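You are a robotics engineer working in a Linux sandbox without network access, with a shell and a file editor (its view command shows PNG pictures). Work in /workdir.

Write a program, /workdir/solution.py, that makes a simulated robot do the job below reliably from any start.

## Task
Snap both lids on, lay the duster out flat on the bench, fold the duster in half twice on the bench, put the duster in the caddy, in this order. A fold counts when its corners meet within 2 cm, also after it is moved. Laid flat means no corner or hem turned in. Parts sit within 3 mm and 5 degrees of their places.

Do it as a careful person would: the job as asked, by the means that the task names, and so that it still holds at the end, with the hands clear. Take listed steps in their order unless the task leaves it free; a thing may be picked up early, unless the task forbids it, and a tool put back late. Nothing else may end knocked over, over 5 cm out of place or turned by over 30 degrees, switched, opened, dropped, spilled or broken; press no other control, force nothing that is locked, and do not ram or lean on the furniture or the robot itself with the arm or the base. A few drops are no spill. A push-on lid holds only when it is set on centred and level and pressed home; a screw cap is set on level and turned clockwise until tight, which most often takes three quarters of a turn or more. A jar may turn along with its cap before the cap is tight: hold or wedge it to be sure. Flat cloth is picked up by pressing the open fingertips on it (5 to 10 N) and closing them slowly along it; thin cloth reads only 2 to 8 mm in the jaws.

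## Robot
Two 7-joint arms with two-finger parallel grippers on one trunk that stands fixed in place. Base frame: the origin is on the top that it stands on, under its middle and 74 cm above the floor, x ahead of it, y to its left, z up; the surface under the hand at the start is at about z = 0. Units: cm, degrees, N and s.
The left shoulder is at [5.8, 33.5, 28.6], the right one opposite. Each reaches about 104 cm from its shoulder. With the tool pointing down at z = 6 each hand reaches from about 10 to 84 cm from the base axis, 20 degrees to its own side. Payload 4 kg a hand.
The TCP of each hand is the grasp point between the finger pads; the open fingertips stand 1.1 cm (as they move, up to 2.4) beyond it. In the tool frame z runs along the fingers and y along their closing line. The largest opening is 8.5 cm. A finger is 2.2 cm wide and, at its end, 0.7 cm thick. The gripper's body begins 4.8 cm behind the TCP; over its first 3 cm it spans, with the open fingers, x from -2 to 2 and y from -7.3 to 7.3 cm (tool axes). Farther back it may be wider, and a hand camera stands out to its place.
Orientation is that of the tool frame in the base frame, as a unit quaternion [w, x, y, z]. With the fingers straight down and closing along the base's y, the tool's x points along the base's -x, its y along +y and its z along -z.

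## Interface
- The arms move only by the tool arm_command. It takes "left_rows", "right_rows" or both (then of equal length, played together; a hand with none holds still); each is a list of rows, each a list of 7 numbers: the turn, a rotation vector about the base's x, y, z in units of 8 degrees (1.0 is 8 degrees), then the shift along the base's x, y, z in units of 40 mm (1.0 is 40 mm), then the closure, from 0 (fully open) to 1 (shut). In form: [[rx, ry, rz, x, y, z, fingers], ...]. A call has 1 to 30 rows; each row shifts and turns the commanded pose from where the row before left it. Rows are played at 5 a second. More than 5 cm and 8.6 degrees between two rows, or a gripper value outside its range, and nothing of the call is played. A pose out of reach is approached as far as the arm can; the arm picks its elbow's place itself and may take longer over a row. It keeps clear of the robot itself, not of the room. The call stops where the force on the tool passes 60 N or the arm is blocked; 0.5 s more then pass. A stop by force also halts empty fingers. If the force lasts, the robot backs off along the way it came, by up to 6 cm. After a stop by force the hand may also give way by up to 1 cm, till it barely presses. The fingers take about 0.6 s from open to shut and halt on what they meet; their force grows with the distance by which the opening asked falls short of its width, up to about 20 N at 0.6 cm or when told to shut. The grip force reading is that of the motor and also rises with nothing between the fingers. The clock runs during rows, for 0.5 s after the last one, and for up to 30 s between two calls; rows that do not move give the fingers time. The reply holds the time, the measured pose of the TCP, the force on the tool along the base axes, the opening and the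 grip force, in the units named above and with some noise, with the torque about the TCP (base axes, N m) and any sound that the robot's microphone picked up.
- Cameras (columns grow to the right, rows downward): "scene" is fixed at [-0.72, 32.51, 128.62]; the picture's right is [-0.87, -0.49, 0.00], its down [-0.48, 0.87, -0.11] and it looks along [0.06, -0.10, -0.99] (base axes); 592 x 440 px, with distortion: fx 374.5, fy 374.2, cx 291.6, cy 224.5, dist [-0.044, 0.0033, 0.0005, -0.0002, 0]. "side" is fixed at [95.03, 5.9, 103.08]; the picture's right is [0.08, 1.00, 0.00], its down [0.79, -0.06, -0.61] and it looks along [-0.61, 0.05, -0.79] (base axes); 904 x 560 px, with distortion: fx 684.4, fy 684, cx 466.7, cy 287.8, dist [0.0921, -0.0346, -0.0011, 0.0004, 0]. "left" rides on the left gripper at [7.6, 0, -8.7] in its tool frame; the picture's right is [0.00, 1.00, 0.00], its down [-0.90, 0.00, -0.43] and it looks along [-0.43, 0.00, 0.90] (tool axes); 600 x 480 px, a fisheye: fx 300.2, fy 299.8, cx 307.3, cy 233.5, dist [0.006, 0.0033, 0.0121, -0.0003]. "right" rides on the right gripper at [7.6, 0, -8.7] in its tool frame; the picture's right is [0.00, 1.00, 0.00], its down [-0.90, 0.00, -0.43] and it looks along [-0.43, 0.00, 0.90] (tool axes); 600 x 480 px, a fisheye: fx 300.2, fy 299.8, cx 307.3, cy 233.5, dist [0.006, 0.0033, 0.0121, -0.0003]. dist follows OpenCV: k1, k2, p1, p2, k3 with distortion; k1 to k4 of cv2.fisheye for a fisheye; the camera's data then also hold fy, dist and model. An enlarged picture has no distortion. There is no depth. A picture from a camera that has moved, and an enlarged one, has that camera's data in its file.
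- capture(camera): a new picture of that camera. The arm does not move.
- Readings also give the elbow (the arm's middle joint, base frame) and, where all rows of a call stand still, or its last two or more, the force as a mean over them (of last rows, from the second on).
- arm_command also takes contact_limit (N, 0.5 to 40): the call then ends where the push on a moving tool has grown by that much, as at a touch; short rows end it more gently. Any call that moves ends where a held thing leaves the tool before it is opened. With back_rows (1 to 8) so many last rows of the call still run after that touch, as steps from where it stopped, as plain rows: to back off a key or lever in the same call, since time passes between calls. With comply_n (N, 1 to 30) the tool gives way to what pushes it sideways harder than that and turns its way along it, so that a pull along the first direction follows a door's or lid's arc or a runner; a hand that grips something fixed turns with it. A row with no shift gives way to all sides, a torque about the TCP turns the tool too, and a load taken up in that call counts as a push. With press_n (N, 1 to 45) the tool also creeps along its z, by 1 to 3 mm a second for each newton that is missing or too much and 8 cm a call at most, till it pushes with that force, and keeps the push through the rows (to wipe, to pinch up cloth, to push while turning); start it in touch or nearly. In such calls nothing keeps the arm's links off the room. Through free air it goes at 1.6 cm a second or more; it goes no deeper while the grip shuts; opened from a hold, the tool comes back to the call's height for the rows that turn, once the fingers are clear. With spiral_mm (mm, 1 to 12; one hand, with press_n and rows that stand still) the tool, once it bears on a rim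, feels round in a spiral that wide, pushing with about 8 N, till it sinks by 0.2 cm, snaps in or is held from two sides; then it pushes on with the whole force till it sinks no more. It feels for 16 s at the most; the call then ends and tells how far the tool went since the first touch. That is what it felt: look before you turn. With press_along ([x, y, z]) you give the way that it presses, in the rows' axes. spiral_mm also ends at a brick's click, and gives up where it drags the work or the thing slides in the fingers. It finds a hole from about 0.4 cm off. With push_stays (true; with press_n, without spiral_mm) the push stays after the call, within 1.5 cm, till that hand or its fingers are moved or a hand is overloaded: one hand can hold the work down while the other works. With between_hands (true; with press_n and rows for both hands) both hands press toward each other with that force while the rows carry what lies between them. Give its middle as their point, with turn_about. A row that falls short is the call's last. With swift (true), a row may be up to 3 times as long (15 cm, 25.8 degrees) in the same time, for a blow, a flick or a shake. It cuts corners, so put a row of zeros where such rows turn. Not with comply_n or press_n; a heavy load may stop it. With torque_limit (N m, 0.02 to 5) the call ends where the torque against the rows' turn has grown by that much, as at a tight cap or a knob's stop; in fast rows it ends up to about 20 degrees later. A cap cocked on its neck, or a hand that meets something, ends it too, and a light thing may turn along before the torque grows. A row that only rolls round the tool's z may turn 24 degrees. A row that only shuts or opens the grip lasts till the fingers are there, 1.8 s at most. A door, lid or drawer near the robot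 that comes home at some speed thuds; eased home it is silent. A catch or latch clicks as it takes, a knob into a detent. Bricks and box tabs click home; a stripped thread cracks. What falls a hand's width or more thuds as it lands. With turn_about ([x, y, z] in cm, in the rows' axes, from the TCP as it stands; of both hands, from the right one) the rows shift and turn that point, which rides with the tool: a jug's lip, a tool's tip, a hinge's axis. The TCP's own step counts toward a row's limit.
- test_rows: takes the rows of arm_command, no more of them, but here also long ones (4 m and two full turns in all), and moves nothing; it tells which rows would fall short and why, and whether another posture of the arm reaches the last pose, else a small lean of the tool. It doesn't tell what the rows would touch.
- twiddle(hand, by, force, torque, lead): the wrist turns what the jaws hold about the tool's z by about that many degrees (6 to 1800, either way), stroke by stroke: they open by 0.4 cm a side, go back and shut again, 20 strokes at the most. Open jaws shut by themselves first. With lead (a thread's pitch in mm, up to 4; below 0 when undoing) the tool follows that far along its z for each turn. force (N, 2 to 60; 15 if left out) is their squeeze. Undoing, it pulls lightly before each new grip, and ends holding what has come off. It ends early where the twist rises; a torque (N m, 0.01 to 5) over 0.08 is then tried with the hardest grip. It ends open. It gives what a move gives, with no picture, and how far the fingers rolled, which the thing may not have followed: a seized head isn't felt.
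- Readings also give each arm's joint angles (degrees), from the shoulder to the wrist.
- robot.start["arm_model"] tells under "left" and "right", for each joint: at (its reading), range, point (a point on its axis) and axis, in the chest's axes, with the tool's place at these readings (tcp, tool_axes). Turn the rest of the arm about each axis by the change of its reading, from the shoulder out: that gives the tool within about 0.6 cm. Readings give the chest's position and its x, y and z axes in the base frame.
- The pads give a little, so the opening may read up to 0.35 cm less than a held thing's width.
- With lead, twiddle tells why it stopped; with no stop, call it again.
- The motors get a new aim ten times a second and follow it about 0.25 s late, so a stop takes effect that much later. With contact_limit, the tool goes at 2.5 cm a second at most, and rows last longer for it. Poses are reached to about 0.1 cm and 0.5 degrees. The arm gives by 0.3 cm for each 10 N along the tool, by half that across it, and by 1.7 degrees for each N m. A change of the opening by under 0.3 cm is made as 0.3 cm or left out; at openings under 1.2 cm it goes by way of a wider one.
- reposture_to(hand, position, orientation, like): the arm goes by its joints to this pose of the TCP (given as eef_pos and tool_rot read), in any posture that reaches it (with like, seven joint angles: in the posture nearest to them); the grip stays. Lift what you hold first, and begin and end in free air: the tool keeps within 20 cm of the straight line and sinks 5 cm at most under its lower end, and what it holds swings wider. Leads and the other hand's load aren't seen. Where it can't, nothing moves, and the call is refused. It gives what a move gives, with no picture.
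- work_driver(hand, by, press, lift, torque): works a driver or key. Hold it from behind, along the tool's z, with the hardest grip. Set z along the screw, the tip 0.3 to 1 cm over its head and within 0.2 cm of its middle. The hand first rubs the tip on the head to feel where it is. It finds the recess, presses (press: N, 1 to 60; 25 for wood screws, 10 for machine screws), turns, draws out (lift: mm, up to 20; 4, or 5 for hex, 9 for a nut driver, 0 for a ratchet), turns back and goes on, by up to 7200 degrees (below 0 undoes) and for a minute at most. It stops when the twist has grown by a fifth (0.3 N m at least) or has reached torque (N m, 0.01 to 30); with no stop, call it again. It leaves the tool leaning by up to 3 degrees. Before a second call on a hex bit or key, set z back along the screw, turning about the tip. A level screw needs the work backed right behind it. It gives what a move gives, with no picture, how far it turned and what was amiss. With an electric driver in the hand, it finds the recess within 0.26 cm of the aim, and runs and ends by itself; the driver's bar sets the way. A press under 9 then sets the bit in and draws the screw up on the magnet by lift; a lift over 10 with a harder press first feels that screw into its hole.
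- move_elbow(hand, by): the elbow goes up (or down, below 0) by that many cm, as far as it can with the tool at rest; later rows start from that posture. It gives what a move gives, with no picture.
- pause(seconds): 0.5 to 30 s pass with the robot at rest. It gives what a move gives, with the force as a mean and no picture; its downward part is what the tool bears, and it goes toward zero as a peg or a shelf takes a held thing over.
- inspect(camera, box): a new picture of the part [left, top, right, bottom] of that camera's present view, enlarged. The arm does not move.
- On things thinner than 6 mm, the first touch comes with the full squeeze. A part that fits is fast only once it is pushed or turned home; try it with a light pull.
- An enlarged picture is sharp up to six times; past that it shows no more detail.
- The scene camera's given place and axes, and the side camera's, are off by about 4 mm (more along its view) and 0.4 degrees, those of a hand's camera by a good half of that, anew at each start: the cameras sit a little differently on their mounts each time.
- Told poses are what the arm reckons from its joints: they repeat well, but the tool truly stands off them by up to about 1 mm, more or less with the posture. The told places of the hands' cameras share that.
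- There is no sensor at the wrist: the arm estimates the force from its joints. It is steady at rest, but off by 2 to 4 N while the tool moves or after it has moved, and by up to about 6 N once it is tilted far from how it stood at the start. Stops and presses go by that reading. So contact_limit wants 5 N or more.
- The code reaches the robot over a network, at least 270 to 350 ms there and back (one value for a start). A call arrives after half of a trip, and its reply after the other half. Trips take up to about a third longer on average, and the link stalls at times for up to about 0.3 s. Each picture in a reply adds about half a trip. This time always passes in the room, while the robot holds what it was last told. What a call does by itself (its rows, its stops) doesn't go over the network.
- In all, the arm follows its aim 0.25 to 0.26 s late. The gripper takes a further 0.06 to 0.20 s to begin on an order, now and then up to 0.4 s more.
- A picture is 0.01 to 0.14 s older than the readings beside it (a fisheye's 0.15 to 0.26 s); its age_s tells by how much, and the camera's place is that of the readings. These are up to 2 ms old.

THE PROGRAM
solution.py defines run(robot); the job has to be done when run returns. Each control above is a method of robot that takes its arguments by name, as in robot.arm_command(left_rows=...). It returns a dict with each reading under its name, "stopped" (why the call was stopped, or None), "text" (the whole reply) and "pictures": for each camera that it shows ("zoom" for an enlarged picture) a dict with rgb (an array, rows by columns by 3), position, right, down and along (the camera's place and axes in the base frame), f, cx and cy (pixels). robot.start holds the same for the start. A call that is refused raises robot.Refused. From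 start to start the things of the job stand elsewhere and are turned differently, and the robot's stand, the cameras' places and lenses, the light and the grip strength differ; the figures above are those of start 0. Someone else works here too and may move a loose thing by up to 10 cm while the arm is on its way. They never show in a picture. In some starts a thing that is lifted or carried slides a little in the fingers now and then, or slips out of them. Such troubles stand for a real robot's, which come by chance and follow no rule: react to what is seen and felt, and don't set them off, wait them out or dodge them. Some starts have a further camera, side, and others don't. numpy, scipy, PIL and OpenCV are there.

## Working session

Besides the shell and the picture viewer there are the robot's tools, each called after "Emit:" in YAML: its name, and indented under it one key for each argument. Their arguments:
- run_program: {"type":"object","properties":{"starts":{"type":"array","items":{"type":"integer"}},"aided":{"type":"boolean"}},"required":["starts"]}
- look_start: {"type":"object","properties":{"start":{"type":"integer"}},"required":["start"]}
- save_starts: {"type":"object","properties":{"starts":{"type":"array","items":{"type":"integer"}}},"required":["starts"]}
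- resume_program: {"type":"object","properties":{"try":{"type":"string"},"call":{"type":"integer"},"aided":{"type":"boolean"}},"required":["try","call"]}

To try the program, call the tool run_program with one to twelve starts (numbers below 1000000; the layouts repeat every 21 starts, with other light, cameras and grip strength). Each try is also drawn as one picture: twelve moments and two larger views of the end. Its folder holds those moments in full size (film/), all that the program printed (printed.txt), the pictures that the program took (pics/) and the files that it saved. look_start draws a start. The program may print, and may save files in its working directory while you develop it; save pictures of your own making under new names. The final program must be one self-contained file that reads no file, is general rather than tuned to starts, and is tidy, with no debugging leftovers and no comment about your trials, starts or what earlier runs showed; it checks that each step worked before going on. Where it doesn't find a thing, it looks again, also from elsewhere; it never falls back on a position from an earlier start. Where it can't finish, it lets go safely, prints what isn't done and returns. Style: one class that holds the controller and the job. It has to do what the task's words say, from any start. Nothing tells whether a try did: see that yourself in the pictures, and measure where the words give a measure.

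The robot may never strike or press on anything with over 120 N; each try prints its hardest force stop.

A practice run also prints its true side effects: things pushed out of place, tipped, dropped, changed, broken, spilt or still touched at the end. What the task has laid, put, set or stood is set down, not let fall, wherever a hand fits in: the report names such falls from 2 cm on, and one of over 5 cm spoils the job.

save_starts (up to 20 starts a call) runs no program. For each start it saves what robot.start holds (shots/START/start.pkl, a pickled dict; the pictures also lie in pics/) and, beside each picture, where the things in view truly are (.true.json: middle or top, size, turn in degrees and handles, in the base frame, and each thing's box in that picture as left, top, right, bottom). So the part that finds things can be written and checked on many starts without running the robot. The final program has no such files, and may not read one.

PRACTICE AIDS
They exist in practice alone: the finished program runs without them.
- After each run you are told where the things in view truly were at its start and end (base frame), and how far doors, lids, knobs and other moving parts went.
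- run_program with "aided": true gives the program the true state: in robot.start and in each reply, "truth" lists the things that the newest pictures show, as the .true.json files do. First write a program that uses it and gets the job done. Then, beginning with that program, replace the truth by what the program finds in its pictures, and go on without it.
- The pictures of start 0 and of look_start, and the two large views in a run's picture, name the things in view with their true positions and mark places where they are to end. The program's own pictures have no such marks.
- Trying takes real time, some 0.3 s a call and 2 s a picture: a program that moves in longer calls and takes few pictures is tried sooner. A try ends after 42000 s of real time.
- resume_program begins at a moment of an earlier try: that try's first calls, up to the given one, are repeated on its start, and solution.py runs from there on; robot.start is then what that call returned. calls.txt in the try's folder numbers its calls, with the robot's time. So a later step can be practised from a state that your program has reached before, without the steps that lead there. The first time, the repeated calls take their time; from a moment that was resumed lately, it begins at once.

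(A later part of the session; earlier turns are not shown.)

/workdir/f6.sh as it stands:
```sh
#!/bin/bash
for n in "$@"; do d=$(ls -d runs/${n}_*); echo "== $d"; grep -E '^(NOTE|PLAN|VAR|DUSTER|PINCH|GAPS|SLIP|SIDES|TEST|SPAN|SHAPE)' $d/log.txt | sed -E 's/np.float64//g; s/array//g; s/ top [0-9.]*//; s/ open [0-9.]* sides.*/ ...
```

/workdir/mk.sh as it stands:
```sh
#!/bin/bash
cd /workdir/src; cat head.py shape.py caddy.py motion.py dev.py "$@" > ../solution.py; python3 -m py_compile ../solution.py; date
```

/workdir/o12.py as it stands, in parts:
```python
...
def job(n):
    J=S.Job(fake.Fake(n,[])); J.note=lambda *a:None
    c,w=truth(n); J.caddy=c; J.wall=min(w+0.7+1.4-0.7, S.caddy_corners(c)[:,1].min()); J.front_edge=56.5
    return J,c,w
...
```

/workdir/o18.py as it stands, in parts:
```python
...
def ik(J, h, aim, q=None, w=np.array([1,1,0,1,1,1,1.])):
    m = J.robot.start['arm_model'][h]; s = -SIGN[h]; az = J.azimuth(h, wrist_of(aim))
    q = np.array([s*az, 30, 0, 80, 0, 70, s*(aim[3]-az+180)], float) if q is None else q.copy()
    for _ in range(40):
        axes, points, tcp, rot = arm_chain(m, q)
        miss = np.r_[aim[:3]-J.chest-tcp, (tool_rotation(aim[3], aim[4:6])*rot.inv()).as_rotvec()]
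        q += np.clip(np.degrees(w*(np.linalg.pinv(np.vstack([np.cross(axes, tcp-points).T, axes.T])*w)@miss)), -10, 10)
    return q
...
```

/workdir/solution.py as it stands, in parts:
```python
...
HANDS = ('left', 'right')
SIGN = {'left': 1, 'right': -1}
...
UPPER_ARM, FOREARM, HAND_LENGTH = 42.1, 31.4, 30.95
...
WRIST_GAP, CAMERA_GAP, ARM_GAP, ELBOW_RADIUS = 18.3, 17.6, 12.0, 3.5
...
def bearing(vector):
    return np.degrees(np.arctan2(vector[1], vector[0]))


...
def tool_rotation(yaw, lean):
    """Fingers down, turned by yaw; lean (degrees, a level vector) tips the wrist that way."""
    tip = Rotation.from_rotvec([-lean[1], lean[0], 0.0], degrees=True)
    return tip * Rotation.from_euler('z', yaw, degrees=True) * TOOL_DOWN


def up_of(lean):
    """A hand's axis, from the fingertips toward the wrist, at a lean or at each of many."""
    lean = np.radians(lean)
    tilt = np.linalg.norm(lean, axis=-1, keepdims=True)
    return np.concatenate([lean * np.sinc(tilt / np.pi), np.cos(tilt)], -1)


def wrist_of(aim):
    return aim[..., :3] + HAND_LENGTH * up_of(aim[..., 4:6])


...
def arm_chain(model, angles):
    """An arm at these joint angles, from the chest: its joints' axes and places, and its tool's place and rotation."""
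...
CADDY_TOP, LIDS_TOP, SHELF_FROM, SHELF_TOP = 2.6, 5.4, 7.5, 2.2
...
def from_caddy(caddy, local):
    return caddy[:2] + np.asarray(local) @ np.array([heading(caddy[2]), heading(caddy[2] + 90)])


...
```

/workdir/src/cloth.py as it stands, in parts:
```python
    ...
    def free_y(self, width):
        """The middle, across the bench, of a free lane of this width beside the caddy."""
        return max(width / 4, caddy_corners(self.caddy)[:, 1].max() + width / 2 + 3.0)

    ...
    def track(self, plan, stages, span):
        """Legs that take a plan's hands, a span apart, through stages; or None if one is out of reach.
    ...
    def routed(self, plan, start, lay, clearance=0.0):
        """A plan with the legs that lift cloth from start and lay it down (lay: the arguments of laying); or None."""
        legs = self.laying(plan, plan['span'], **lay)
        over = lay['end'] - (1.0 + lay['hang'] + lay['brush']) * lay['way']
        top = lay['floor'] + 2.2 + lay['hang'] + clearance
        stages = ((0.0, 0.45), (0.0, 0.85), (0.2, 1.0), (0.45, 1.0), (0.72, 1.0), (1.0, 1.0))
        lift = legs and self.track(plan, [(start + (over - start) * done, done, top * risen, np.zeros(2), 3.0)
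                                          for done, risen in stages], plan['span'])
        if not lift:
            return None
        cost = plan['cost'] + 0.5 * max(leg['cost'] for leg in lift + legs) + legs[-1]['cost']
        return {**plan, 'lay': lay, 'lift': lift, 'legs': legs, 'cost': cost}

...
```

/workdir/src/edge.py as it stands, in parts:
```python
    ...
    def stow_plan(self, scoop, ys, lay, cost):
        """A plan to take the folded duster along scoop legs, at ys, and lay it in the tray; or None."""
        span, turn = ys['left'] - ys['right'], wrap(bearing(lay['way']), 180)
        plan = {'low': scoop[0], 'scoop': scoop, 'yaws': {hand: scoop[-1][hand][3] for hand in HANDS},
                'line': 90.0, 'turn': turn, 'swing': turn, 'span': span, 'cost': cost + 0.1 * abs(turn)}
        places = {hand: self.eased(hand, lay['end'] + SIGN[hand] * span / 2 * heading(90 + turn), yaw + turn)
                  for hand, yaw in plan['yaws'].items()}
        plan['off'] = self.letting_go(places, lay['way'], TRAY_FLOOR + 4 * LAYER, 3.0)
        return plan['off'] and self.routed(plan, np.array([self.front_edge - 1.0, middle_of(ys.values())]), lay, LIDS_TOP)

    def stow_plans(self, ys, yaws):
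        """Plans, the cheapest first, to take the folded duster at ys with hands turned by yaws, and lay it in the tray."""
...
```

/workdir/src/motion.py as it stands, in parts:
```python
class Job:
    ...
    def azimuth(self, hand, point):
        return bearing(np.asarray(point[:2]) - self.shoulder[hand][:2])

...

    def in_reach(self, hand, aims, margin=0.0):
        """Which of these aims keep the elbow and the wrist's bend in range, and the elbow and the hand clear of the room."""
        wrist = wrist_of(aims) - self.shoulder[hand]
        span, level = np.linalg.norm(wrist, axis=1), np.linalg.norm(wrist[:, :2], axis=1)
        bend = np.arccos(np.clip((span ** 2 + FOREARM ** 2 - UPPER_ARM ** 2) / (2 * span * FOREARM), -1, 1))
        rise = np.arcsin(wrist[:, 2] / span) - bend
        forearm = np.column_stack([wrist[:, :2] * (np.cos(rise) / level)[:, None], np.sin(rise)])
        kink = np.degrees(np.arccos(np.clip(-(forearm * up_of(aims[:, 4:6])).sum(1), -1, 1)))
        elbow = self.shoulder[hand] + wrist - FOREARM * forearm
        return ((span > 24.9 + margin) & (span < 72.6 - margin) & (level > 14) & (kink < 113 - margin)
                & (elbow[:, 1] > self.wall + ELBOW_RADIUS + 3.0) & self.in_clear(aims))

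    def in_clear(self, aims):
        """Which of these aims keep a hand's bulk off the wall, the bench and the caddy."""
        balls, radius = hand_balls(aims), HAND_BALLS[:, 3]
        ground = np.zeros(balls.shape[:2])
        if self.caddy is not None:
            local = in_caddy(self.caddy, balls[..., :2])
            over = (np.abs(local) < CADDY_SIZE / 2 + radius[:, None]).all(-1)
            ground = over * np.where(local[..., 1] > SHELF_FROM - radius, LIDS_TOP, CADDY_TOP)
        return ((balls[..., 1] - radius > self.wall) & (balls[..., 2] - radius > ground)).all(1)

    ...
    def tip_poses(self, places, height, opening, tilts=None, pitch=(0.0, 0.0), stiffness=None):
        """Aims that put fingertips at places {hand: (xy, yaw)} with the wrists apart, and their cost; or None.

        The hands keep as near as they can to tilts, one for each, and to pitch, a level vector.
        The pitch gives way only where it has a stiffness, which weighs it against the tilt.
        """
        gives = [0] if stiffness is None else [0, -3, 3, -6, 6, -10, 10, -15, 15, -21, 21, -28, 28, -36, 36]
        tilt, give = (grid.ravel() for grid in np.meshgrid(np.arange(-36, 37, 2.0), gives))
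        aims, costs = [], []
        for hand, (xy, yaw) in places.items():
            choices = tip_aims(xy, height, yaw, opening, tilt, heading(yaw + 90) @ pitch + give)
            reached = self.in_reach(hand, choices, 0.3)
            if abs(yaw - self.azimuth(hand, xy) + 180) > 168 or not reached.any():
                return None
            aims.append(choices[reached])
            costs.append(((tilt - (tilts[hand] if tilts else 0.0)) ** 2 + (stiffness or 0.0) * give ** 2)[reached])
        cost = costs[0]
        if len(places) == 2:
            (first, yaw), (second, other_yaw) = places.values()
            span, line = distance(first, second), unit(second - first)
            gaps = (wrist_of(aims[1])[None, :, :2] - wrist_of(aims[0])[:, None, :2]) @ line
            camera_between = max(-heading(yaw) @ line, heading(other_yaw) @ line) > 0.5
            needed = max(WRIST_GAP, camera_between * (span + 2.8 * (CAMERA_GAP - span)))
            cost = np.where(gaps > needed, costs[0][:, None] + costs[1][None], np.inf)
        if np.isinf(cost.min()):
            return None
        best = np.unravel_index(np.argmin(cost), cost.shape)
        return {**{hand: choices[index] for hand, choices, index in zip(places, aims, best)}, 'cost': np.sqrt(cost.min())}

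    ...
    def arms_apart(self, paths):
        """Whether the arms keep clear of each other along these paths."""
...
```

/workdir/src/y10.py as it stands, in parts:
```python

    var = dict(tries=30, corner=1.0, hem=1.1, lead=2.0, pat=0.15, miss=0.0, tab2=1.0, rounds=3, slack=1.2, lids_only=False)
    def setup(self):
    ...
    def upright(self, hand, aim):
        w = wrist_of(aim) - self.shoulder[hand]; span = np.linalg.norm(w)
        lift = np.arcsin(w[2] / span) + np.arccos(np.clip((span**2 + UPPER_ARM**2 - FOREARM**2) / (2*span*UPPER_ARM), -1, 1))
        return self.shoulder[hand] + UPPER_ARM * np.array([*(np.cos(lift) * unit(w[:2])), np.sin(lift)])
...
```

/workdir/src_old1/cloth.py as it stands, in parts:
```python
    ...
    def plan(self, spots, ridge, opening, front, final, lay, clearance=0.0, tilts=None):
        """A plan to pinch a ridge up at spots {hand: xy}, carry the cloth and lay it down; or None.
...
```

```bash
cd /workdir; for d in $(ls -d runs/071_start* | sort -V); do echo "== $d"; grep -E "^(STOW|PLAN|TEST|RES|NOTE|REPOS)|stopped|hardest|out of reach" $d/log.txt | cut -c1-200 | awk '/^TEST model/{n++; next} {if(n) print "  (model refused " n ")"; n=0; print}'; tail -2 $d/printed.txt; done
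```

```text
== runs/071_start0
STOW (-90.0, 90.0) 22
  (model refused 2)
PLAN cost 28 turn 12 way 12 least 15.0
RES lift True pred err [1.5, 0.2] wall 10.6
RES lay1 True pred err [2.9, 0.1] wall 16.2
RES lay2 True pred err [0.2, 0.2] wall 19.0
RES off True pred err [0.3, 0.2] wall 14.3
== runs/071_start2
STOW (-90.0, 90.0) 6
  (model refused 6)
STOW (90.0, 90.0) 18
  (model refused 18)
STOW (-90.0, -90.0) 13
PLAN cost 39 turn 4 way 4 least 20.3
  . t=68.5 (40s) L [12.9, -12.0, 25.0] y-106 l14 F[-1, 1, -1] w0.0 g30.8 R [14.3, -24.5, 24.7] y-86 l19 F[-1, 0, -1] w0.0 g33.0 the right upper arm leant on something, up to 56 N | hardest press of ba
RES lift True pred err [0.5, 9.0] wall 1.8
  . t=71.4 (43s) L [13.7, -11.7, 15.6] y-105 l21 F[-1, 0, 2] w0.0 g30.5 R [15.7, -24.3, 15.6] y-86 l24 F[-1, -2, 2] w0.0 g32.9 the right upper arm leant on something, up to 56 N | hardest press of bas
RES lay1 True pred err [5.3, 0.4] wall 15.0
  . t=74.1 (45s) L [28.9, -10.7, 4.2] y-88 l26 F[-2, -1, 0] w0.0 g30.9 R [29.8, -23.3, 4.1] y-86 l24 F[-1, -1, 0] w0.0 g32.6 hardest press of base, trunk or arm so far: 56 N
RES lay2 True pred err [0.4, 0.2] wall 23.3
  . t=77.2 (47s) L [31.2, -10.5, 11.0] y-88 l17 F[-1, 0, -1] w3.04 g0.0 R [32.2, -23.1, 10.9] y-86 l15 F[0, 0, -1] w3.04 g0.1 hardest press of base, trunk or arm so far: 56 N
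RES off True pred err [0.3, 0.7] wall 15.9
  . t=81.9 (50s) L [39.7, 45.1, 26.2] y-88 l0 F[0, -1, -1] w8.51 g0.1 R [30.4, -17.3, 35.0] y-180 l0 F[-1, -1, -3] w8.51 g0.1 hardest press of base, trunk or arm so far: 56 N
  . t=84.9 (52s) L [40.0, 44.9, 26.0] y-88 l0 F[-1, 2, 0] w8.51 g0.1 R [38.0, -20.9, 26.0] y-180 l0 F[0, 0, 0] w8.51 g0.2 hardest press of base, trunk or arm so far: 56 N
== runs/071_start4
STOW (-90.0, 90.0) 7
  (model refused 7)
STOW (90.0, 90.0) 8
PLAN cost 41 turn 18 way 18 least 17.0
RES lift True pred err [0.4, 0.5] wall 10.1
RES lay1 True pred err [0.3, 0.2] wall 14.4
RES lay2 True pred err [0.2, 0.6] wall 17.0
RES off True pred err [0.2, 0.2] wall 12.7
== runs/071_start5
STOW (-90.0, 90.0) 6
  (model refused 6)
STOW (90.0, 90.0) 22
  (model refused 6)
PLAN cost 43 turn 6 way 6 least 20.3
RES lift True pred err [0.2, 0.2] wall 5.6
RES lay1 True pred err [0.6, 0.2] wall 13.1
RES lay2 True pred err [0.1, 0.3] wall 20.5
RES off True pred err [0.3, 0.7] wall 14.0
== runs/071_start6
STOW (-90.0, 90.0) 17
  (model refused 17)
STOW (90.0, 90.0) 21
  (model refused 21)
STOW (-90.0, -90.0) 11
PLAN cost 40 turn -28 way -28 least 20.3
RES lift True pred err [0.3, 1.5] wall 6.9
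RES lay1 True pred err [0.3, 0.9] wall 13.8
RES lay2 True pred err [0.4, 0.4] wall 16.3
RES off True pred err [0.4, 0.5] wall 13.3
== runs/071_start8
STOW (-90.0, 90.0) 13
  (model refused 2)
PLAN cost 39 turn 32 way -148 least 13.6
RES lift True pred err [1.1, 0.4] wall 21.7
RES lay1 True pred err [0.2, 0.4] wall 21.0
  . t=32.5 (20s) L [32.3, -23.2, 5.6] y-83 l19 F[0, 0, 1] w0.0 g25.5 R [38.7, -33.6, 5.7] y-238 l10 F[0, 3, -1] w0.0 g26.2 the right upper arm leant on something, up to 61 N | hardest press of base, t
RES lay2 False pred err [5.0, 7.9] wall 3.5
  . t=35.2 (21s) L [27.0, -26.8, 10.6] y-83 l6 F[-2, -1, -1] w3.04 g0.1 R [33.5, -37.2, 10.8] y-238 l8 F[0, 2, -1] w3.04 g0.0 the right upper arm leant on something, up to 11 N | hardest press of base
RES off True pred err [0.1, 1.8] wall 20.7
  . t=40.1 (24s) L [40.1, 45.1, 26.1] y-83 l0 F[0, 1, 0] w8.52 g0.1 R [36.4, -29.3, 35.1] y-180 l0 F[0, 1, -2] w8.52 g0.0 hardest press of base, trunk or arm so far: 41 N | stops so far: 1
  . t=42.2 (25s) L [40.0, 45.0, 26.0] y-83 l0 F[1, 1, 0] w8.52 g0.1 R [38.0, -21.0, 26.0] y-180 l0 F[0, 0, 0] w8.52 g0.1 hardest press of base, trunk or arm so far: 41 N | stops so far: 1
== runs/071_start10
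STOW (-90.0, 90.0) 16
  (model refused 4)
PLAN cost 31 turn 31 way -149 least 15.0
RES lift True pred err [1.3, 1.3] wall 22.1
RES lay1 True pred err [0.3, 0.3] wall 21.7
NOTE Wall guard False
RES lay2 False pred err [13.4, 18.6] wall 18.6
RES off True pred err [0.5, 0.1] wall 16.8
== runs/071_start11
STOW (-90.0, 90.0) 18
  (model refused 14)
PLAN cost 49 turn -9 way 171 least 15.4
RES lift True pred err [0.5, 0.7] wall 18.3
RES lay1 True pred err [0.2, 0.2] wall 20.0
RES lay2 True pred err [0.1, 0.2] wall 28.2
RES off True pred err [0.3, 0.1] wall 18.9
== runs/071_start14
REPOSTURE left [-13.6, 10.1, 7.1, 104.5, -1.3, 65.6, -158.8] clock: 17.7
STOW (-90.0, 90.0) 14
  (model refused 4)
PLAN cost 27 turn 4 way 4 least 13.8
RES lift True pred err [0.2, 0.8] wall 10.6
RES lay1 True pred err [0.4, 2.8] wall 17.5
NOTE Wall guard False
RES lay2 False pred err [20.5, 31.7] wall 17.6
RES off True pred err [0.2, 0.3] wall 6.7
REPOSTURE refused it found no way there; nothing moved
== runs/071_start15
REPOSTURE left [-13.9, 10.3, 7.0, 104.2, -1.4, 65.8, -158.4] clock: 4.6
STOW (-90.0, 90.0) 16
  (model refused 4)
PLAN cost 41 turn -12 way 168 least 14.6
RES lift True pred err [0.4, 0.3] wall 25.5
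RES lay1 True pred err [0.3, 0.3] wall 24.9
RES lay2 True pred err [0.3, 1.8] wall 14.4
RES off True pred err [0.5, 0.2] wall 24.0
== runs/071_start16
REPOSTURE left [-14.6, 10.0, 5.9, 104.6, -1.0, 65.4, -159.0] clock: 4.3
STOW (-90.0, 90.0) 18
PLAN cost 17 turn -50 way 130 least 15.3
RES lift True pred err [0.4, 0.5] wall 21.8
RES lay1 True pred err [0.4, 0.5] wall 27.9
RES lay2 True pred err [0.3, 0.6] wall 40.1
RES off True pred err [0.2, 0.2] wall 27.7
REPOSTURE right [13.6, 8.0, -7.7, 107.1, 1.3, 64.9, -136.8] clock: 45.8
== runs/071_start18
STOW (-90.0, 90.0) 2
  (model refused 2)
STOW (90.0, 90.0) 0
STOW (-90.0, -90.0) 1
  (model refused 1)
STOW (-90.0, 90.0) 18
  (model refused 6)
PLAN cost 71 turn -7 way -7 least 15.2
RES lift True pred err [0.3, 0.6] wall 11.2
RES lay1 True pred err [0.3, 0.2] wall 17.4
RES lay2 True pred err [0.3, 0.8] wall 25.1
RES off True pred err [0.3, 0.2] wall 25.3
```

```bash
cd /workdir; for n in 2 8 10 14 11 15; do echo "== $n"; grep -E "^ST|^  \. " runs/071_start$n/log.txt | tail -14 | sed 's/np.float64//g' | cut -c1-250 | head -12; done
```

```text
== 2
STOW (-90.0, -90.0) 13
  . t=56.1 (32s) L [56.5, 14.1, 9.2] y-90 l32 F[-1, 0, -1] w8.51 g0.0 R [56.6, 2.2, 9.1] y-90 l32 F[-1, -1, 0] w8.51 g0.1 
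  . t=57.6 (33s) L [56.5, 14.1, 6.9] y-90 l32 F[-1, 0, 0] w8.51 g0.1 R [56.6, 2.2, 6.8] y-90 l32 F[0, -1, -1] w8.51 g0.0 
ST begin 60.2 off [[-1, -3, 0], [1, -3, 0]] gap true ((29.3), (28.5)) upright ((29.9), (28.5)) F [1, 1] err [0.3, 0.2] [[14, 64, 12, 54, -29, 91, -89], [19, 73, -14, 34, -13, 93, 66]]
  . t=68.5 (40s) L [12.9, -12.0, 25.0] y-106 l14 F[-1, 1, -1] w0.0 g30.8 R [14.3, -24.5, 24.7] y-86 l19 F[-1, 0, -1] w0.0 g33.0 the right upper arm leant on something, up to 56 N | hardest press of base, trunk or arm so far: 56 N
ST lift 68.5 off [[1, 0, 0], [2, -10, -1]] gap true ((26.5), (29.5)) upright ((25.5), (29.5)) F [2, 1] err [0.3, 0.3] [[84, 14, -2, 103, 9, 50, -165], [40, -22, 24, 137, -9, 71, 78]]
  . t=71.4 (43s) L [13.7, -11.7, 15.6] y-105 l21 F[-1, 0, 2] w0.0 g30.5 R [15.7, -24.3, 15.6] y-86 l24 F[-1, -2, 2] w0.0 g32.9 the right upper arm leant on something, up to 56 N | hardest press of base, trunk or arm so far: 56 N
ST lay1 71.4 off [[-5, 0, 0], [-1, 2, 0]] gap true ((26.0), (33.5)) upright ((26.0), (33.5)) F [1, 2] err [0.3, 0.2] [[108, 21, 27, 119, 0, 23, -159], [40, 6, 35, 142, -19, 55, 104]]
  . t=74.1 (45s) L [28.9, -10.7, 4.2] y-88 l26 F[-2, -1, 0] w0.0 g30.9 R [29.8, -23.3, 4.1] y-86 l24 F[-1, -1, 0] w0.0 g32.6 hardest press of base, trunk or arm so far: 56 N
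ST lay2 74.1 off [[2, 2, 0], [-1, 9, -1]] gap true ((27.1), (28.0)) upright ((29.5), (28.0)) F [2, 1] err [0.3, 0.2] [[42, 46, -8, 99, -32, 41, -113], [26, 39, 28, 126, -41, 49, 130]]
  . t=77.2 (47s) L [31.2, -10.5, 11.0] y-88 l17 F[-1, 0, -1] w3.04 g0.0 R [32.2, -23.1, 10.9] y-86 l15 F[0, 0, -1] w3.04 g0.1 hardest press of base, trunk or arm so far: 56 N
ST off 77.2 off [[-3, -1, 0], [-1, 3, 0]] gap true ((29.6), (28.9)) upright ((30.3), (28.9)) F [1, 1] err [0.3, 0.2] [[68, 30, 13, 111, -25, 24, -128], [23, 14, 21, 142, -47, 26, 134]]
== 8
  . t=12.2 (2s) L [44.4, 4.0, 34.8] y-180 l0 F[-1, 1, 0] w8.52 g0.1 R [62.1, -32.8, 26.0] y-360 l0 F[-1, 1, 0] w8.52 g0.0 
STOW (-90.0, 90.0) 13
  . t=19.6 (11s) L [56.6, 10.0, 6.5] y-90 l29 F[2, 0, -1] w8.52 g0.1 R [56.7, -2.0, 6.6] y-270 l29 F[-1, 1, 0] w8.52 g0.1 
ST begin 22.1 off [[1, 2, 0], [-1, 3, -1]] gap true ((22.6), (19.2)) upright ((22.7), (19.2)) F [1, 1] err [0.1, 0.1] [[14, 67, -7, 45, -9, 92, -106], [29, 74, 28, 31, -41, 104, -106]]
  . t=28.1 (17s) L [42.3, -17.2, 24.7] y-79 l8 F[0, 1, 1] w0.0 g25.6 R [48.8, -27.5, 24.7] y-238 l4 F[0, 2, 0] w0.0 g26.9 
ST lift 28.1 off [[-1, 0, 0], [0, 6, -1]] gap true ((13.9), (18.6)) upright ((16.1), (18.6)) F [1, 1] err [0.1, 0.1] [[58, 40, 5, 61, 1, 72, -156], [30, 23, 36, 93, -18, 72, -47]]
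  . t=30.0 (18s) L [41.3, -17.7, 15.3] y-80 l12 F[0, 1, 1] w0.0 g25.5 R [47.9, -28.1, 15.4] y-238 l7 F[0, 1, 1] w0.0 g26.3 
ST lay1 30.0 off [[-1, -1, 0], [0, 6, -1]] gap true ((15.3), (18.7)) upright ((17.1), (18.7)) F [1, 1] err [0.1, 0.1] [[64, 43, 8, 72, 5, 56, -161], [24, 26, 31, 109, -27, 50, -36]]
  . t=32.5 (20s) L [32.3, -23.2, 5.6] y-83 l19 F[0, 0, 1] w0.0 g25.5 R [38.7, -33.6, 5.7] y-238 l10 F[0, 3, -1] w0.0 g26.2 the right upper arm leant on something, up to 61 N | hardest press of base, trunk or arm so far: 41 N | stops so far: 1 | stopp
ST lay2 32.5 off [[-9, -3, -2], [-1, -6, -1]] gap true ((17.1), (19.0)) upright ((15.8), (19.0)) F [0, 2] err [0.0, 0.0] [[92, 55, 33, 78, -9, 44, -165], [-29, 29, -22, 140, -69, 1, 22]]
  . t=35.2 (21s) L [27.0, -26.8, 10.6] y-83 l6 F[-2, -1, -1] w3.04 g0.1 R [33.5, -37.2, 10.8] y-238 l8 F[0, 2, -1] w3.04 g0.0 the right upper arm leant on something, up to 11 N | hardest press of base, trunk or arm so far: 41 N | stops so far: 1
ST off 35.2 off [[-4, -2, -1], [2, 9, -1]] gap true ((14.1), (18.6)) upright ((17.1), (18.6)) F [2, 2] err [0.1, 0.1] [[79, 51, 19, 67, -19, 59, -156], [24, 25, 44, 127, -24, 46, -21]]
== 10
  . t=6.8 (0s) L [44.4, 11.0, 34.9] y-180 l0 F[2, 0, 2] w8.53 g0.1 R [38.0, -21.1, 26.0] y-0 l0 F[-1, 1, 0] w8.53 g0.0 
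STOW (-90.0, 90.0) 16
  . t=15.8 (7s) L [53.9, 19.5, 23.2] y-109 l22 F[-2, 0, 4] w8.53 g0.0 R [52.8, -4.5, 21.4] y-212 l25 F[-1, 0, -1] w8.53 g0.0 
  . t=19.5 (9s) L [56.6, 16.8, 6.5] y-90 l28 F[1, 0, 5] w8.53 g0.1 R [56.8, 5.1, 6.7] y-270 l31 F[-2, 0, 0] w8.53 g0.1 
ST begin 22.0 off [[-1, -2, 0], [-1, 2, -1]] gap true ((21.7), (19.1)) upright ((22.2), (19.1)) F [4, 2] err [0.3, 0.2] [[18, 65, 12, 49, -16, 94, -98], [30, 78, 27, 22, -49, 105, -111]]
  . t=28.9 (15s) L [41.7, -10.5, 24.8] y-75 l8 F[2, 0, 1] w0.0 g21.8 R [48.3, -20.8, 24.8] y-239 l4 F[0, 1, 0] w0.0 g19.4 
ST lift 28.9 off [[-4, -3, 0], [-1, 6, -1]] gap true ((15.4), (18.5)) upright ((17.2), (18.5)) F [1, 1] err [0.1, 0.2] [[66, 32, 23, 76, -10, 66, -148], [37, 24, 34, 92, -18, 71, -58]]
  . t=30.8 (16s) L [40.7, -11.2, 15.4] y-76 l12 F[0, 0, 1] w0.0 g21.2 R [47.3, -21.5, 15.5] y-239 l8 F[0, 0, 1] w0.0 g19.8 
ST lay1 30.8 off [[-5, -4, -1], [-1, 6, -1]] gap true ((15.8), (18.5)) upright ((17.5), (18.5)) F [1, 0] err [0.2, 0.2] [[73, 39, 26, 84, -7, 53, -154], [32, 26, 31, 108, -28, 50, -45]]
ST lay2 32.3 off [[-5, -4, -1], [-1, 3, 0]] gap true ((16.6), (18.5)) upright ((17.5), (18.5)) F [1, 1] err [0.2, 0.2] [[73, 39, 25, 84, -7, 53, -154], [23, 25, 17, 108, -20, 48, -52]]
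  . t=35.2 (19s) L [26.1, -19.9, 10.6] y-84 l6 F[1, -1, 2] w3.0 g0.1 R [32.7, -30.2, 10.9] y-239 l8 F[0, 0, -1] w3.0 g0.0 
ST off 35.2 off [[-4, -1, 0], [0, 4, 0]] gap true ((17.1), (18.6)) upright ((18.0), (18.6)) F [2, 1] err [0.2, 0.2] [[78, 42, 16, 85, -15, 49, -153], [20, 20, 21, 128, -14, 42, -47]]
== 14
  . t=24.5 (0s) L [42.9, 18.0, 31.8] y-119 l0 F[0, 0, 0] w8.53 g0.0 R [56.2, -25.2, 26.2] y-237 l0 F[0, 1, 0] w8.53 g0.2 
  . t=28.8 (2s) L [44.4, 4.1, 34.8] y-180 l0 F[-1, 0, 0] w8.53 g0.1 R [62.1, -33.0, 26.2] y-360 l0 F[0, 2, 0] w8.53 g0.2 
STOW (-90.0, 90.0) 14
  . t=36.2 (8s) L [56.7, 9.8, 6.6] y-90 l29 F[0, 0, 1] w8.53 g0.0 R [56.6, -2.0, 6.6] y-270 l29 F[1, 0, 0] w8.53 g0.2 
ST begin 38.4 off [[1, 3, 0], [-1, 2, 0]] gap true ((22.8), (19.2)) upright ((22.7), (19.2)) F [0, 0] err [0.1, 0.1] [[12, 67, -13, 45, -4, 92, -109], [28, 73, 22, 30, -35, 104, -107]]
  . t=46.3 (15s) L [20.2, -26.7, 24.8] y-101 l8 F[1, 1, 0] w0.0 g26.4 R [21.2, -38.9, 24.7] y-266 l4 F[0, 2, -2] w0.0 g24.7 
ST lift 46.3 off [[3, 1, 0], [-4, -17, -3]] gap true ((18.2), (18.5)) upright ((15.3), (18.5)) F [1, 2] err [0.1, 0.1] [[72, 40, -13, 62, 13, 72, -163], [38, -26, 42, 132, 14, 69, -90]]
  . t=48.7 (16s) L [21.5, -26.7, 15.3] y-101 l6 F[0, 0, 0] w0.0 g26.5 R [22.4, -38.8, 15.4] y-266 l8 F[0, 2, 1] w0.0 g25.3 
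ST lay1 48.7 off [[4, 1, 0], [-2, -4, 0]] gap true ((17.5), (18.8)) upright ((17.5), (18.8)) F [0, 1] err [0.0, 0.1] [[67, 46, -14, 67, 9, 62, -160], [81, -7, 104, 140, 6, 46, -68]]
ST lay2 49.9 off [[4, 1, 0], [-2, -4, 0]] gap true ((17.5), (18.8)) upright ((17.5), (18.8)) F [0, 1] err [0.1, 0.1] [[67, 46, -14, 67, 9, 62, -160], [81, -7, 104, 140, 6, 46, -68]]
  . t=52.8 (19s) L [38.6, -25.4, 10.8] y-88 l8 F[0, 1, -1] w3.04 g0.1 R [39.3, -37.6, 10.8] y-266 l8 F[2, 1, -1] w3.04 g0.1 
ST off 52.8 off [[3, 1, 0], [-2, -12, -2]] gap true ((22.2), (18.8)) upright ((19.3), (18.8)) F [0, 2] err [0.1, 0.2] [[58, 54, -9, 60, 12, 59, -160], [123, -28, 129, 129, 29, 31, -101]]
== 11
  . t=12.2 (2s) L [44.6, 3.8, 35.0] y-180 l0 F[0, 2, 1] w8.51 g0.0 R [62.0, -33.2, 26.1] y-360 l0 F[-1, 1, -2] w8.51 g0.1 
STOW (-90.0, 90.0) 18
  . t=20.0 (13s) L [56.7, 9.8, 6.5] y-90 l29 F[0, 0, 2] w8.51 g0.1 R [56.7, -2.0, 6.6] y-270 l29 F[1, 0, -1] w8.51 g0.0 
ST begin 22.6 off [[0, 0, 0], [-1, 4, -1]] gap true ((22.5), (19.2)) upright ((22.7), (19.2)) F [2, 1] err [0.1, 0.1] [[16, 67, 0, 45, -15, 94, -104], [29, 74, 29, 30, -41, 105, -106]]
  . t=29.4 (19s) L [43.8, -14.6, 24.6] y-99 l6 F[1, 1, 0] w0.0 g26.5 R [41.8, -26.6, 24.8] y-279 l6 F[1, 0, -1] w0.0 g27.4 
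ST lift 29.4 off [[0, 0, 0], [0, 5, 0]] gap true ((20.9), (18.7)) upright ((22.2), (18.7)) F [1, 1] err [0.1, 0.1] [[51, 41, 4, 58, -7, 77, -128], [44, 12, 47, 108, -17, 64, -88]]
  . t=31.4 (20s) L [42.5, -14.3, 15.4] y-99 l8 F[1, 0, 1] w0.0 g27.1 R [40.6, -26.4, 15.4] y-279 l8 F[0, 0, -1] w0.0 g27.4 
ST lay1 31.4 off [[-1, 0, 0], [0, 6, -1]] gap true ((20.4), (18.7)) upright ((21.9), (18.7)) F [1, 1] err [0.0, 0.0] [[55, 41, 6, 77, -5, 54, -130], [42, 16, 43, 125, -26, 39, -80]]
  . t=34.0 (22s) L [28.1, -11.8, 4.0] y-99 l26 F[1, 0, 1] w0.0 g27.2 R [26.9, -23.9, 3.9] y-279 l4 F[0, 2, -1] w0.0 g27.3 
ST lay2 34.0 off [[-4, -2, 0], [-3, 7, -1]] gap true ((22.4), (21.9)) upright ((24.4), (21.9)) F [1, 1] err [0.1, 0.0] [[80, 39, 15, 121, -5, -3, -146], [50, 30, 31, 144, -43, 18, -79]]
  . t=36.2 (23s) L [25.7, -11.7, 10.7] y-99 l10 F[0, 0, 0] w3.01 g0.0 R [23.8, -23.6, 10.8] y-279 l7 F[-1, 1, 1] w2.96 g0.0 
ST off 36.2 off [[3, 2, 0], [-1, 4, 0]] gap true ((21.1), (18.6)) upright ((22.0), (18.6)) F [0, 1] err [0.0, 0.1] [[53, 36, -11, 98, -5, 44, -139], [49, 12, 37, 144, -25, 33, -89]]
== 15
  . t=16.0 (2s) L [44.4, 3.7, 34.8] y-180 l0 F[1, 0, 0] w8.51 g0.0 R [61.8, -33.1, 26.2] y-360 l0 F[0, 1, 0] w8.51 g0.0 
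STOW (-90.0, 90.0) 16
  . t=23.2 (9s) L [56.7, 9.7, 6.5] y-90 l29 F[0, -1, 1] w8.51 g0.0 R [56.6, -2.0, 6.6] y-270 l29 F[1, 0, 1] w8.51 g0.1 
ST begin 25.9 off [[1, 3, 0], [-1, 3, -1]] gap true ((22.6), (19.2)) upright ((22.7), (19.2)) F [1, 0] err [0.2, 0.1] [[12, 68, -14, 44, -4, 92, -109], [29, 74, 28, 30, -40, 105, -106]]
  . t=33.0 (15s) L [47.8, -32.4, 24.8] y-102 l22 F[-1, -1, -1] w0.0 g27.3 R [45.8, -44.4, 24.7] y-282 l6 F[1, 0, 0] w0.0 g26.8 
ST lift 33.0 off [[1, 0, 0], [4, 8, -1]] gap true ((14.6), (22.1)) upright ((18.4), (22.1)) F [1, 0] err [0.1, 0.1] [[62, 60, 0, 22, 13, 79, -141], [14, 23, 48, 97, -24, 72, -60]]
  . t=34.8 (17s) L [47.1, -32.3, 15.4] y-102 l13 F[0, -2, 1] w0.0 g27.8 R [44.6, -44.1, 15.4] y-282 l8 F[0, 0, 1] w0.0 g26.3 
ST lay1 34.8 off [[1, 1, 0], [4, 8, -1]] gap true ((16.6), (18.9)) upright ((19.0), (18.9)) F [1, 0] err [0.1, 0.1] [[59, 67, -7, 22, 12, 78, -140], [11, 24, 44, 114, -33, 48, -50]]
  . t=37.5 (19s) L [33.0, -29.4, 3.9] y-102 l20 F[0, -2, 0] w0.0 g27.5 R [30.7, -41.3, 4.0] y-282 l11 F[0, 0, 0] w0.0 g26.5 
ST lay2 37.5 off [[-1, 0, 0], [2, 3, 0]] gap true ((15.8), (20.5)) upright ((16.4), (20.5)) F [1, 0] err [0.1, 0.1] [[76, 58, 4, 67, 19, 45, -165], [-21, 29, 14, 143, -68, 19, -2]]
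  . t=39.7 (20s) L [30.6, -28.8, 10.7] y-102 l8 F[0, -2, -2] w2.99 g0.1 R [28.0, -40.6, 10.8] y-282 l8 F[-1, 1, 0] w3.04 g0.0 
ST off 39.7 off [[3, 1, -1], [3, 7, -1]] gap true ((17.7), (18.6)) upright ((19.7), (18.6)) F [2, 1] err [0.1, 0.1] [[60, 59, -13, 49, 3, 72, -146], [10, 19, 44, 136, -26, 41, -48]]
```

```bash
cd /workdir; grep -l "leant" runs/06[5-9]_*/log.txt; python3 - <<'EOF'
def sub(f, a, b):
    s = open('src/' + f).read()
    assert s.count(a) == 1, (f, a, s.count(a))
    open('src/' + f, 'w').write(s.replace(a, b))
s = open('src/motion.py').read()
a = s[s.index('    def in_reach('):s.index('    def in_clear(')]
sub('motion.py', a, '''    def upright(self, hand, aims):
        """An arm with its elbow up, at each of these aims: its span to the wrist, the wrist's bend and the elbow's place."""
        wrist = wrist_of(aims) - self.shoulder[hand]
        span, level = np.linalg.norm(wrist, axis=1), np.linalg.norm(wrist[:, :2], axis=1)
        bend = np.arccos(np.clip((span ** 2 + FOREARM ** 2 - UPPER_ARM ** 2) / (2 * span * FOREARM), -1, 1))
        rise = np.arcsin(wrist[:, 2] / span) - bend
        forearm = np.column_stack([wrist[:, :2] * (np.cos(rise) / level)[:, None], np.sin(rise)])
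        kink = np.degrees(np.arccos(np.clip(-(forearm * up_of(aims[:, 4:6])).sum(1), -1, 1)))
        return span, level, kink, level - FOREARM * np.cos(rise), wrist_of(aims)[:, 1] - FOREARM * forearm[:, 1]

    def in_reach(self, hand, aims, margin=0.0):
        """Which of these aims keep the elbow and the wrist's bend in range, and the elbow and the hand clear of the room."""
        span, level, kink, _, elbow_y = self.upright(hand, aims)
        return ((span > 24.9 + margin) & (span < 72.6 - margin) & (level > 14) & (kink < 113 - margin)
                & (elbow_y > self.wall + ELBOW_RADIUS + 3.0) & self.in_clear(aims))

    def cramp(self, hand, aims):
        """How near each aim brings an arm to the postures in which its elbow swings out by itself.

        Those are a plumb upper arm, a straight wrist and a tightly bent elbow.
        """
        span, _, kink, ahead, _ = self.upright(hand, aims)
        return self.var['ca'] * np.maximum(0, self.var['ahead'] - ahead) + self.var['ck'] * np.maximum(0, self.var['kink'] - kink) + 4 * np.maximum(0, 28 - span)

''')
sub('motion.py', '''            costs.append(((tilt - (tilts[hand] if tilts else 0.0)) ** 2 + (stiffness or 0.0) * give ** 2)[reached])
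''', '''            cost = (tilt - (tilts[hand] if tilts else 0.0)) ** 2
            costs.append((cost + stiffness * give ** 2 + self.cramp(hand, choices) ** 2 if stiffness else cost)[reached])
''')
sub('cloth.py', '''        stages = ((0.0, 0.45), (0.0, 0.85), (0.2, 1.0), (0.45, 1.0), (0.72, 1.0), (1.0, 1.0))
        lift = legs and self.track(plan, [(start + (over - start) * done, done, top * risen, np.zeros(2), 3.0)
                                          for done, risen in stages], plan['span'])
''', '''        stages = ((0.0, 0.45 * top), (0.0, 0.85 * top), (0.2, top), (0.45, top), (0.72, top), (1.0, top - clearance))
        lift = legs and self.track(plan, [(start + (over - start) * done, done, height, np.zeros(2), 3.0)
                                          for done, height in stages], plan['span'])
''')
sub('edge.py', "lay, LIDS_TOP)", "lay, LIDS_TOP - 1.5)")
for f in ('y9.py', 'y10.py'): sub(f, 'dict(tries=', 'dict(ca=4.0, ahead=6.0, ck=1.5, kink=28.0, tries=')
EOF
./mk.sh cloth.py lids.py edge.py top.py y9.py
cat > o21.py <<'EOF'
import numpy as np, solution as S, sys, time
from solution import *
from o12 import job
from o18 import ik
def sim(J, h, path, q, w=np.ones(7)):
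    m = J.robot.start['arm_model'][h]; Q = []; E = []
    for aim in [*path[1:], path[-1]]:
        axes, points, tcp, rot = arm_chain(m, q); E.append(points[3] + J.chest); Q.append(q)
        miss = np.r_[aim[:3]-J.chest-tcp, (tool_rotation(aim[3], aim[4:6])*rot.inv()).as_rotvec()]
        q = q + np.clip(np.degrees(w*(np.linalg.pinv(np.vstack([np.cross(axes, tcp-points).T, axes.T])*w)@miss)), -25, 25)
    return np.array(Q), np.array(E)
def start(J, h, aim, j3):
    s = -SIGN[h]; az = J.azimuth(h, wrist_of(aim))
    return ik(J, h, aim, np.array([s*az, 30, j3, 80, 0, 70, s*(aim[3]-az+180)], float))
def evaluate(J, yaws, top=14):
    y = J.free_y(15.6); ys = {'left': y+5.9, 'right': y-5.9}
    P = J.stow_plans(ys, yaws); out = []
    if not P: return out
    J.reading = dict(J.reading)
    for h in HANDS: J.aim[h] = P[0]['low'][h].copy(); J.reading[h+'_joint angles'] = start(J, h, J.aim[h], 0)
    Q0 = [start(J, 'right', J.aim['right'], j3) for j3 in (0, -15, 15, 28)]
    for p in P[:top]:
        paths = J.paths([{h: l[h] for h in HANDS if h in l} for l in [*p['scoop'], *p['lift'], *p['legs'], *p['off']]], 4.5, 8.2)
        R = [sim(J, 'right', paths['right'], q) for q in Q0]; walls = [round(E[:, 1].min() - J.wall) for _, E in R]; Q = R[0][0]
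        QL, _ = sim(J, 'left', paths['left'], J.reading['left_joint angles']); J.arms_apart(paths)
        ok = walls[0] > 5.5 and J.least > 12 and np.abs(QL[:, 6]).max() < 174 and np.abs(Q[:, 6]).max() < 174
        lean = max(np.linalg.norm(l[h][4:6]) for l in p['legs'] for h in HANDS); pit = [round(p['legs'][-1][h][4:6] @ p['lay']['way']) for h in HANDS]; pit2 = [round(p['off'][3][h][4:6] @ p['lay']['way']) for h in HANDS]
        out.append((ok, p['cost'], f"c{p['cost']:.0f} t{p['turn']:.0f} w{bearing(p['lay']['way']):.0f} wall{walls} gap{J.least:.0f} j2 {Q[:,1].min():.0f} j3 {np.abs(Q[:,2]).max():.0f} j4 {Q[:,3].max():.0f} j6 {Q[:,5].min():.0f} L6 {QL[:,5].min():.0f} L7 {np.abs(QL[:,6]).max():.0f} lean {lean:.0f} pitch {pit} {pit2}"))
        if ok: break
    return out
if __name__ == '__main__':
    for n in map(int, sys.argv[1:]):
        J, c, w = job(n); t = time.time()
        print(f'{n:2d} caddy {c.round(0)} tray {S.from_caddy(c,S.TRAY_MIDDLE).round(0)} wall {w:.0f}')
        for yaws in ((-90.0, 90.0), (90.0, 90.0)):
            o = evaluate(J, yaws)
            print('    ', len(o), o and ('*' if o[-1][0] else ' ') + o[-1 if o[-1][0] else 0][2], flush=True)
EOF
(python3 o21.py 0 1 2 3 4 5 6 7 8 9 10 > /tmp/a.txt &  python3 o21.py 11 12 13 14 15 16 17 18 19 20 > /tmp/b.txt; wait); cat /tmp/a.txt /tmp/b.txt
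```

```text
runs/069_start21/log.txt
runs/069_start26/log.txt
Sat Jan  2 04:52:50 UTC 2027
 0 caddy [ 35. -26.  28.] tray [ 36. -29.] wall -46
     3 *c28 t12 w12 wall[9, 4, 13, 17] gap15 j2 7 j3 12 j4 126 j6 25 L6 40 L7 171 lean 24 pitch [21, 20] [-5, -3]
     1 *c41 t28 w28 wall[6, 1, 11, 16] gap15 j2 10 j3 7 j4 113 j6 34 L6 25 L7 87 lean 42 pitch [20, 20] [-6, 0]
 1 caddy [ 40. -26.  89.] tray [ 43. -26.] wall -56
     1 *c20 t-1 w-1 wall[22, 17, 24, 26] gap15 j2 7 j3 14 j4 126 j6 30 L6 53 L7 148 lean 22 pitch [20, 20] [-6, -3]
     1 *c38 t-1 w-1 wall[17, 12, 22, 25] gap20 j2 8 j3 14 j4 127 j6 30 L6 41 L7 86 lean 26 pitch [20, 20] [-6, -6]
 2 caddy [ 28. -17. -86.] tray [ 25. -17.] wall -46
     1 *c24 t4 w4 wall[13, 12, 14, 16] gap15 j2 5 j3 13 j4 138 j6 28 L6 27 L7 165 lean 28 pitch [20, 20] [-6, 9]
     2 *c43 t4 w4 wall[7, 1, 13, 15] gap20 j2 5 j3 12 j4 140 j6 23 L6 24 L7 90 lean 32 pitch [20, 20] [0, 4]
 3 caddy [ 29. -32.  97.] tray [ 33. -31.] wall -56
     1 *c23 t7 w7 wall[17, 13, 22, 24] gap13 j2 6 j3 19 j4 133 j6 27 L6 53 L7 158 lean 21 pitch [20, 20] [-6, 0]
     1 *c39 t7 w7 wall[12, 7, 17, 22] gap17 j2 7 j3 20 j4 134 j6 27 L6 35 L7 86 lean 26 pitch [20, 20] [-6, -6]
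 4 caddy [ 31. -25. -72.] tray [ 28. -26.] wall -46
     2 *c30 t10 w10 wall[10, 6, 14, 16] gap14 j2 7 j3 13 j4 136 j6 25 L6 39 L7 164 lean 28 pitch [21, 20] [-8, 4]
     1 *c42 t18 w18 wall[7, 2, 11, 15] gap16 j2 6 j3 9 j4 131 j6 25 L6 19 L7 86 lean 29 pitch [20, 20] [0, 0]
 5 caddy [ 29. -17. -92.] tray [ 26. -17.] wall -46
     1 *c23 t-2 w-2 wall[13, 12, 14, 16] gap15 j2 5 j3 14 j4 139 j6 28 L6 28 L7 171 lean 28 pitch [20, 20] [-6, 9]
     1 *c40 t-2 w-2 wall[8, 3, 13, 15] gap20 j2 5 j3 12 j4 140 j6 22 L6 25 L7 90 lean 32 pitch [20, 20] [-3, 4]
 6 caddy [ 32. -20. -28.] tray [ 30. -23.] wall -46
     1 *c21 t-28 w-28 wall[13, 10, 14, 16] gap15 j2 5 j3 31 j4 139 j6 30 L6 42 L7 129 lean 29 pitch [20, 17] [-6, 9]
     1 *c43 t-28 w-28 wall[12, 8, 13, 14] gap20 j2 4 j3 24 j4 141 j6 28 L6 31 L7 93 lean 31 pitch [20, 14] [-6, 9]
 7 caddy [ 32. -23.   7.] tray [ 32. -26.] wall -46
     1 *c17 t7 w7 wall[10, 6, 13, 15] gap15 j2 7 j3 15 j4 135 j6 25 L6 45 L7 159 lean 22 pitch [20, 20] [-6, 0]
     1 *c35 t7 w7 wall[9, 4, 13, 15] gap20 j2 7 j3 13 j4 135 j6 26 L6 24 L7 87 lean 27 pitch [20, 20] [0, 0]
 8 caddy [ 33. -27.  48.] tray [ 36. -29.] wall -46
     3 *c46 t-34 w-34 wall[14, 11, 16, 19] gap15 j2 6 j3 31 j4 137 j6 23 L6 53 L7 118 lean 21 pitch [10, 14] [-6, 0]
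     7 *c47 t32 w32 wall[6, 1, 11, 16] gap12 j2 11 j3 10 j4 113 j6 33 L6 29 L7 86 lean 36 pitch [20, 20] [-6, -6]
 9 caddy [ 36. -22.  16.] tray [ 37. -26.] wall -46
     1 *c19 t16 w16 wall[10, 6, 13, 15] gap15 j2 6 j3 13 j4 131 j6 27 L6 46 L7 161 lean 22 pitch [21, 20] [-5, -3]
     1 *c35 t16 w16 wall[7, 3, 12, 16] gap20 j2 9 j3 10 j4 120 j6 26 L6 27 L7 89 lean 26 pitch [20, 20] [-3, 0]
10 caddy [ 33. -19.  55.] tray [ 36. -22.] wall -46
     1 *c27 t-35 w-35 wall[14, 10, 16, 18] gap15 j2 6 j3 36 j4 136 j6 29 L6 48 L7 111 lean 22 pitch [17, 20] [-6, 4]
     1 *c40 t55 w55 wall[10, 5, 14, 17] gap12 j2 18 j3 10 j4 113 j6 40 L6 17 L7 93 lean 28 pitch [23, 20] [-6, -6]
11 caddy [ 31. -24. 171.] tray [ 31. -21.] wall -46
     1 *c17 t-9 w-9 wall[13, 10, 15, 18] gap15 j2 8 j3 14 j4 135 j6 25 L6 38 L7 150 lean 29 pitch [20, 20] [-6, 4]
     1 *c34 t-9 w-9 wall[10, 5, 14, 16] gap20 j2 7 j3 14 j4 137 j6 27 L6 27 L7 86 lean 32 pitch [20, 20] [-6, 4]
12 caddy [ 34. -23. 159.] tray [ 35. -20.] wall -46
     1 *c17 t-21 w-21 wall[13, 10, 15, 17] gap15 j2 6 j3 22 j4 135 j6 27 L6 40 L7 130 lean 22 pitch [20, 20] [-6, 4]
     1 *c36 t-21 w-21 wall[10, 5, 13, 15] gap20 j2 5 j3 16 j4 139 j6 26 L6 35 L7 89 lean 27 pitch [20, 20] [-6, 4]
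13 caddy [ 31. -30. 165.] tray [ 32. -26.] wall -56
     1 *c18 t-15 w-15 wall[21, 16, 24, 26] gap15 j2 7 j3 19 j4 136 j6 25 L6 46 L7 144 lean 29 pitch [20, 20] [-6, 4]
     1 *c35 t-15 w-15 wall[14, 9, 20, 24] gap20 j2 6 j3 21 j4 137 j6 25 L6 36 L7 86 lean 32 pitch [20, 20] [-6, 0]
14 caddy [  33.  -35. -152.] tray [ 32. -32.] wall -56
     5 *c29 t4 w4 wall[16, 12, 20, 24] gap15 j2 7 j3 20 j4 135 j6 26 L6 53 L7 153 lean 22 pitch [20, 20] [-6, 0]
     3 *c38 t20 w20 wall[12, 7, 17, 22] gap13 j2 7 j3 17 j4 129 j6 30 L6 33 L7 86 lean 26 pitch [20, 20] [-6, -6]
15 caddy [ 32. -35.  78.] tray [ 35. -36.] wall -56
     1 *c29 t-4 w-4 wall[14, 10, 18, 22] gap15 j2 6 j3 23 j4 132 j6 26 L6 53 L7 152 lean 21 pitch [17, 20] [-6, -3]
     5 *c46 t-4 w-4 wall[15, 11, 19, 23] gap20 j2 8 j3 21 j4 134 j6 27 L6 34 L7 86 lean 30 pitch [20, 17] [-6, -3]
16 caddy [ 32. -13. 122.] tray [ 35. -11.] wall -46
     14  c28 t-42 w-42 wall[17, 14, 18, 22] gap15 j2 7 j3 35 j4 134 j6 28 L6 40 L7 100 lean 22 pitch [20, 20] [-6, 4]
     1 *c41 t32 w32 wall[13, 10, 15, 17] gap20 j2 7 j3 12 j4 126 j6 35 L6 20 L7 96 lean 26 pitch [20, 20] [-9, -6]
17 caddy [ 33. -20.   4.] tray [ 33. -24.] wall -46
     1 *c15 t4 w4 wall[11, 7, 14, 16] gap15 j2 7 j3 14 j4 135 j6 24 L6 43 L7 153 lean 22 pitch [20, 20] [-6, 0]
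     1 *c33 t4 w4 wall[9, 4, 13, 16] gap20 j2 8 j3 13 j4 135 j6 27 L6 27 L7 89 lean 26 pitch [20, 20] [-3, 0]
18 caddy [ 29. -35.   1.] tray [ 29. -39.] wall -51
     7 *c71 t-7 w-7 wall[17, 15, 19, 20] gap13 j2 4 j3 32 j4 140 j6 4 L6 16 L7 169 lean 38 pitch [14, 5] [-3, -6]
     2  c98 t83 w-97 wall[10, 5, 15, 19] gap1 j2 20 j3 21 j4 132 j6 21 L6 49 L7 86 lean 19 pitch [-8, -8] [-16, -27]
19 caddy [ 39. -18.  82.] tray [ 43. -19.] wall -46
     1 *c20 t-8 w-8 wall[13, 12, 15, 17] gap15 j2 7 j3 16 j4 128 j6 27 L6 46 L7 138 lean 21 pitch [20, 20] [-6, -3]
     1 *c39 t-8 w-8 wall[12, 7, 14, 17] gap20 j2 7 j3 13 j4 131 j6 28 L6 37 L7 90 lean 26 pitch [20, 20] [-6, -3]
20 caddy [ 34. -20.  22.] tray [ 35. -24.] wall -46
     1 *c21 t14 w14 wall[12, 8, 14, 17] gap15 j2 7 j3 16 j4 132 j6 26 L6 40 L7 161 lean 22 pitch [21, 20] [-5, -3]
     1 *c35 t22 w22 wall[6, 1, 12, 16] gap20 j2 9 j3 10 j4 122 j6 30 L6 26 L7 92 lean 26 pitch [20, 20] [-6, -6]
```

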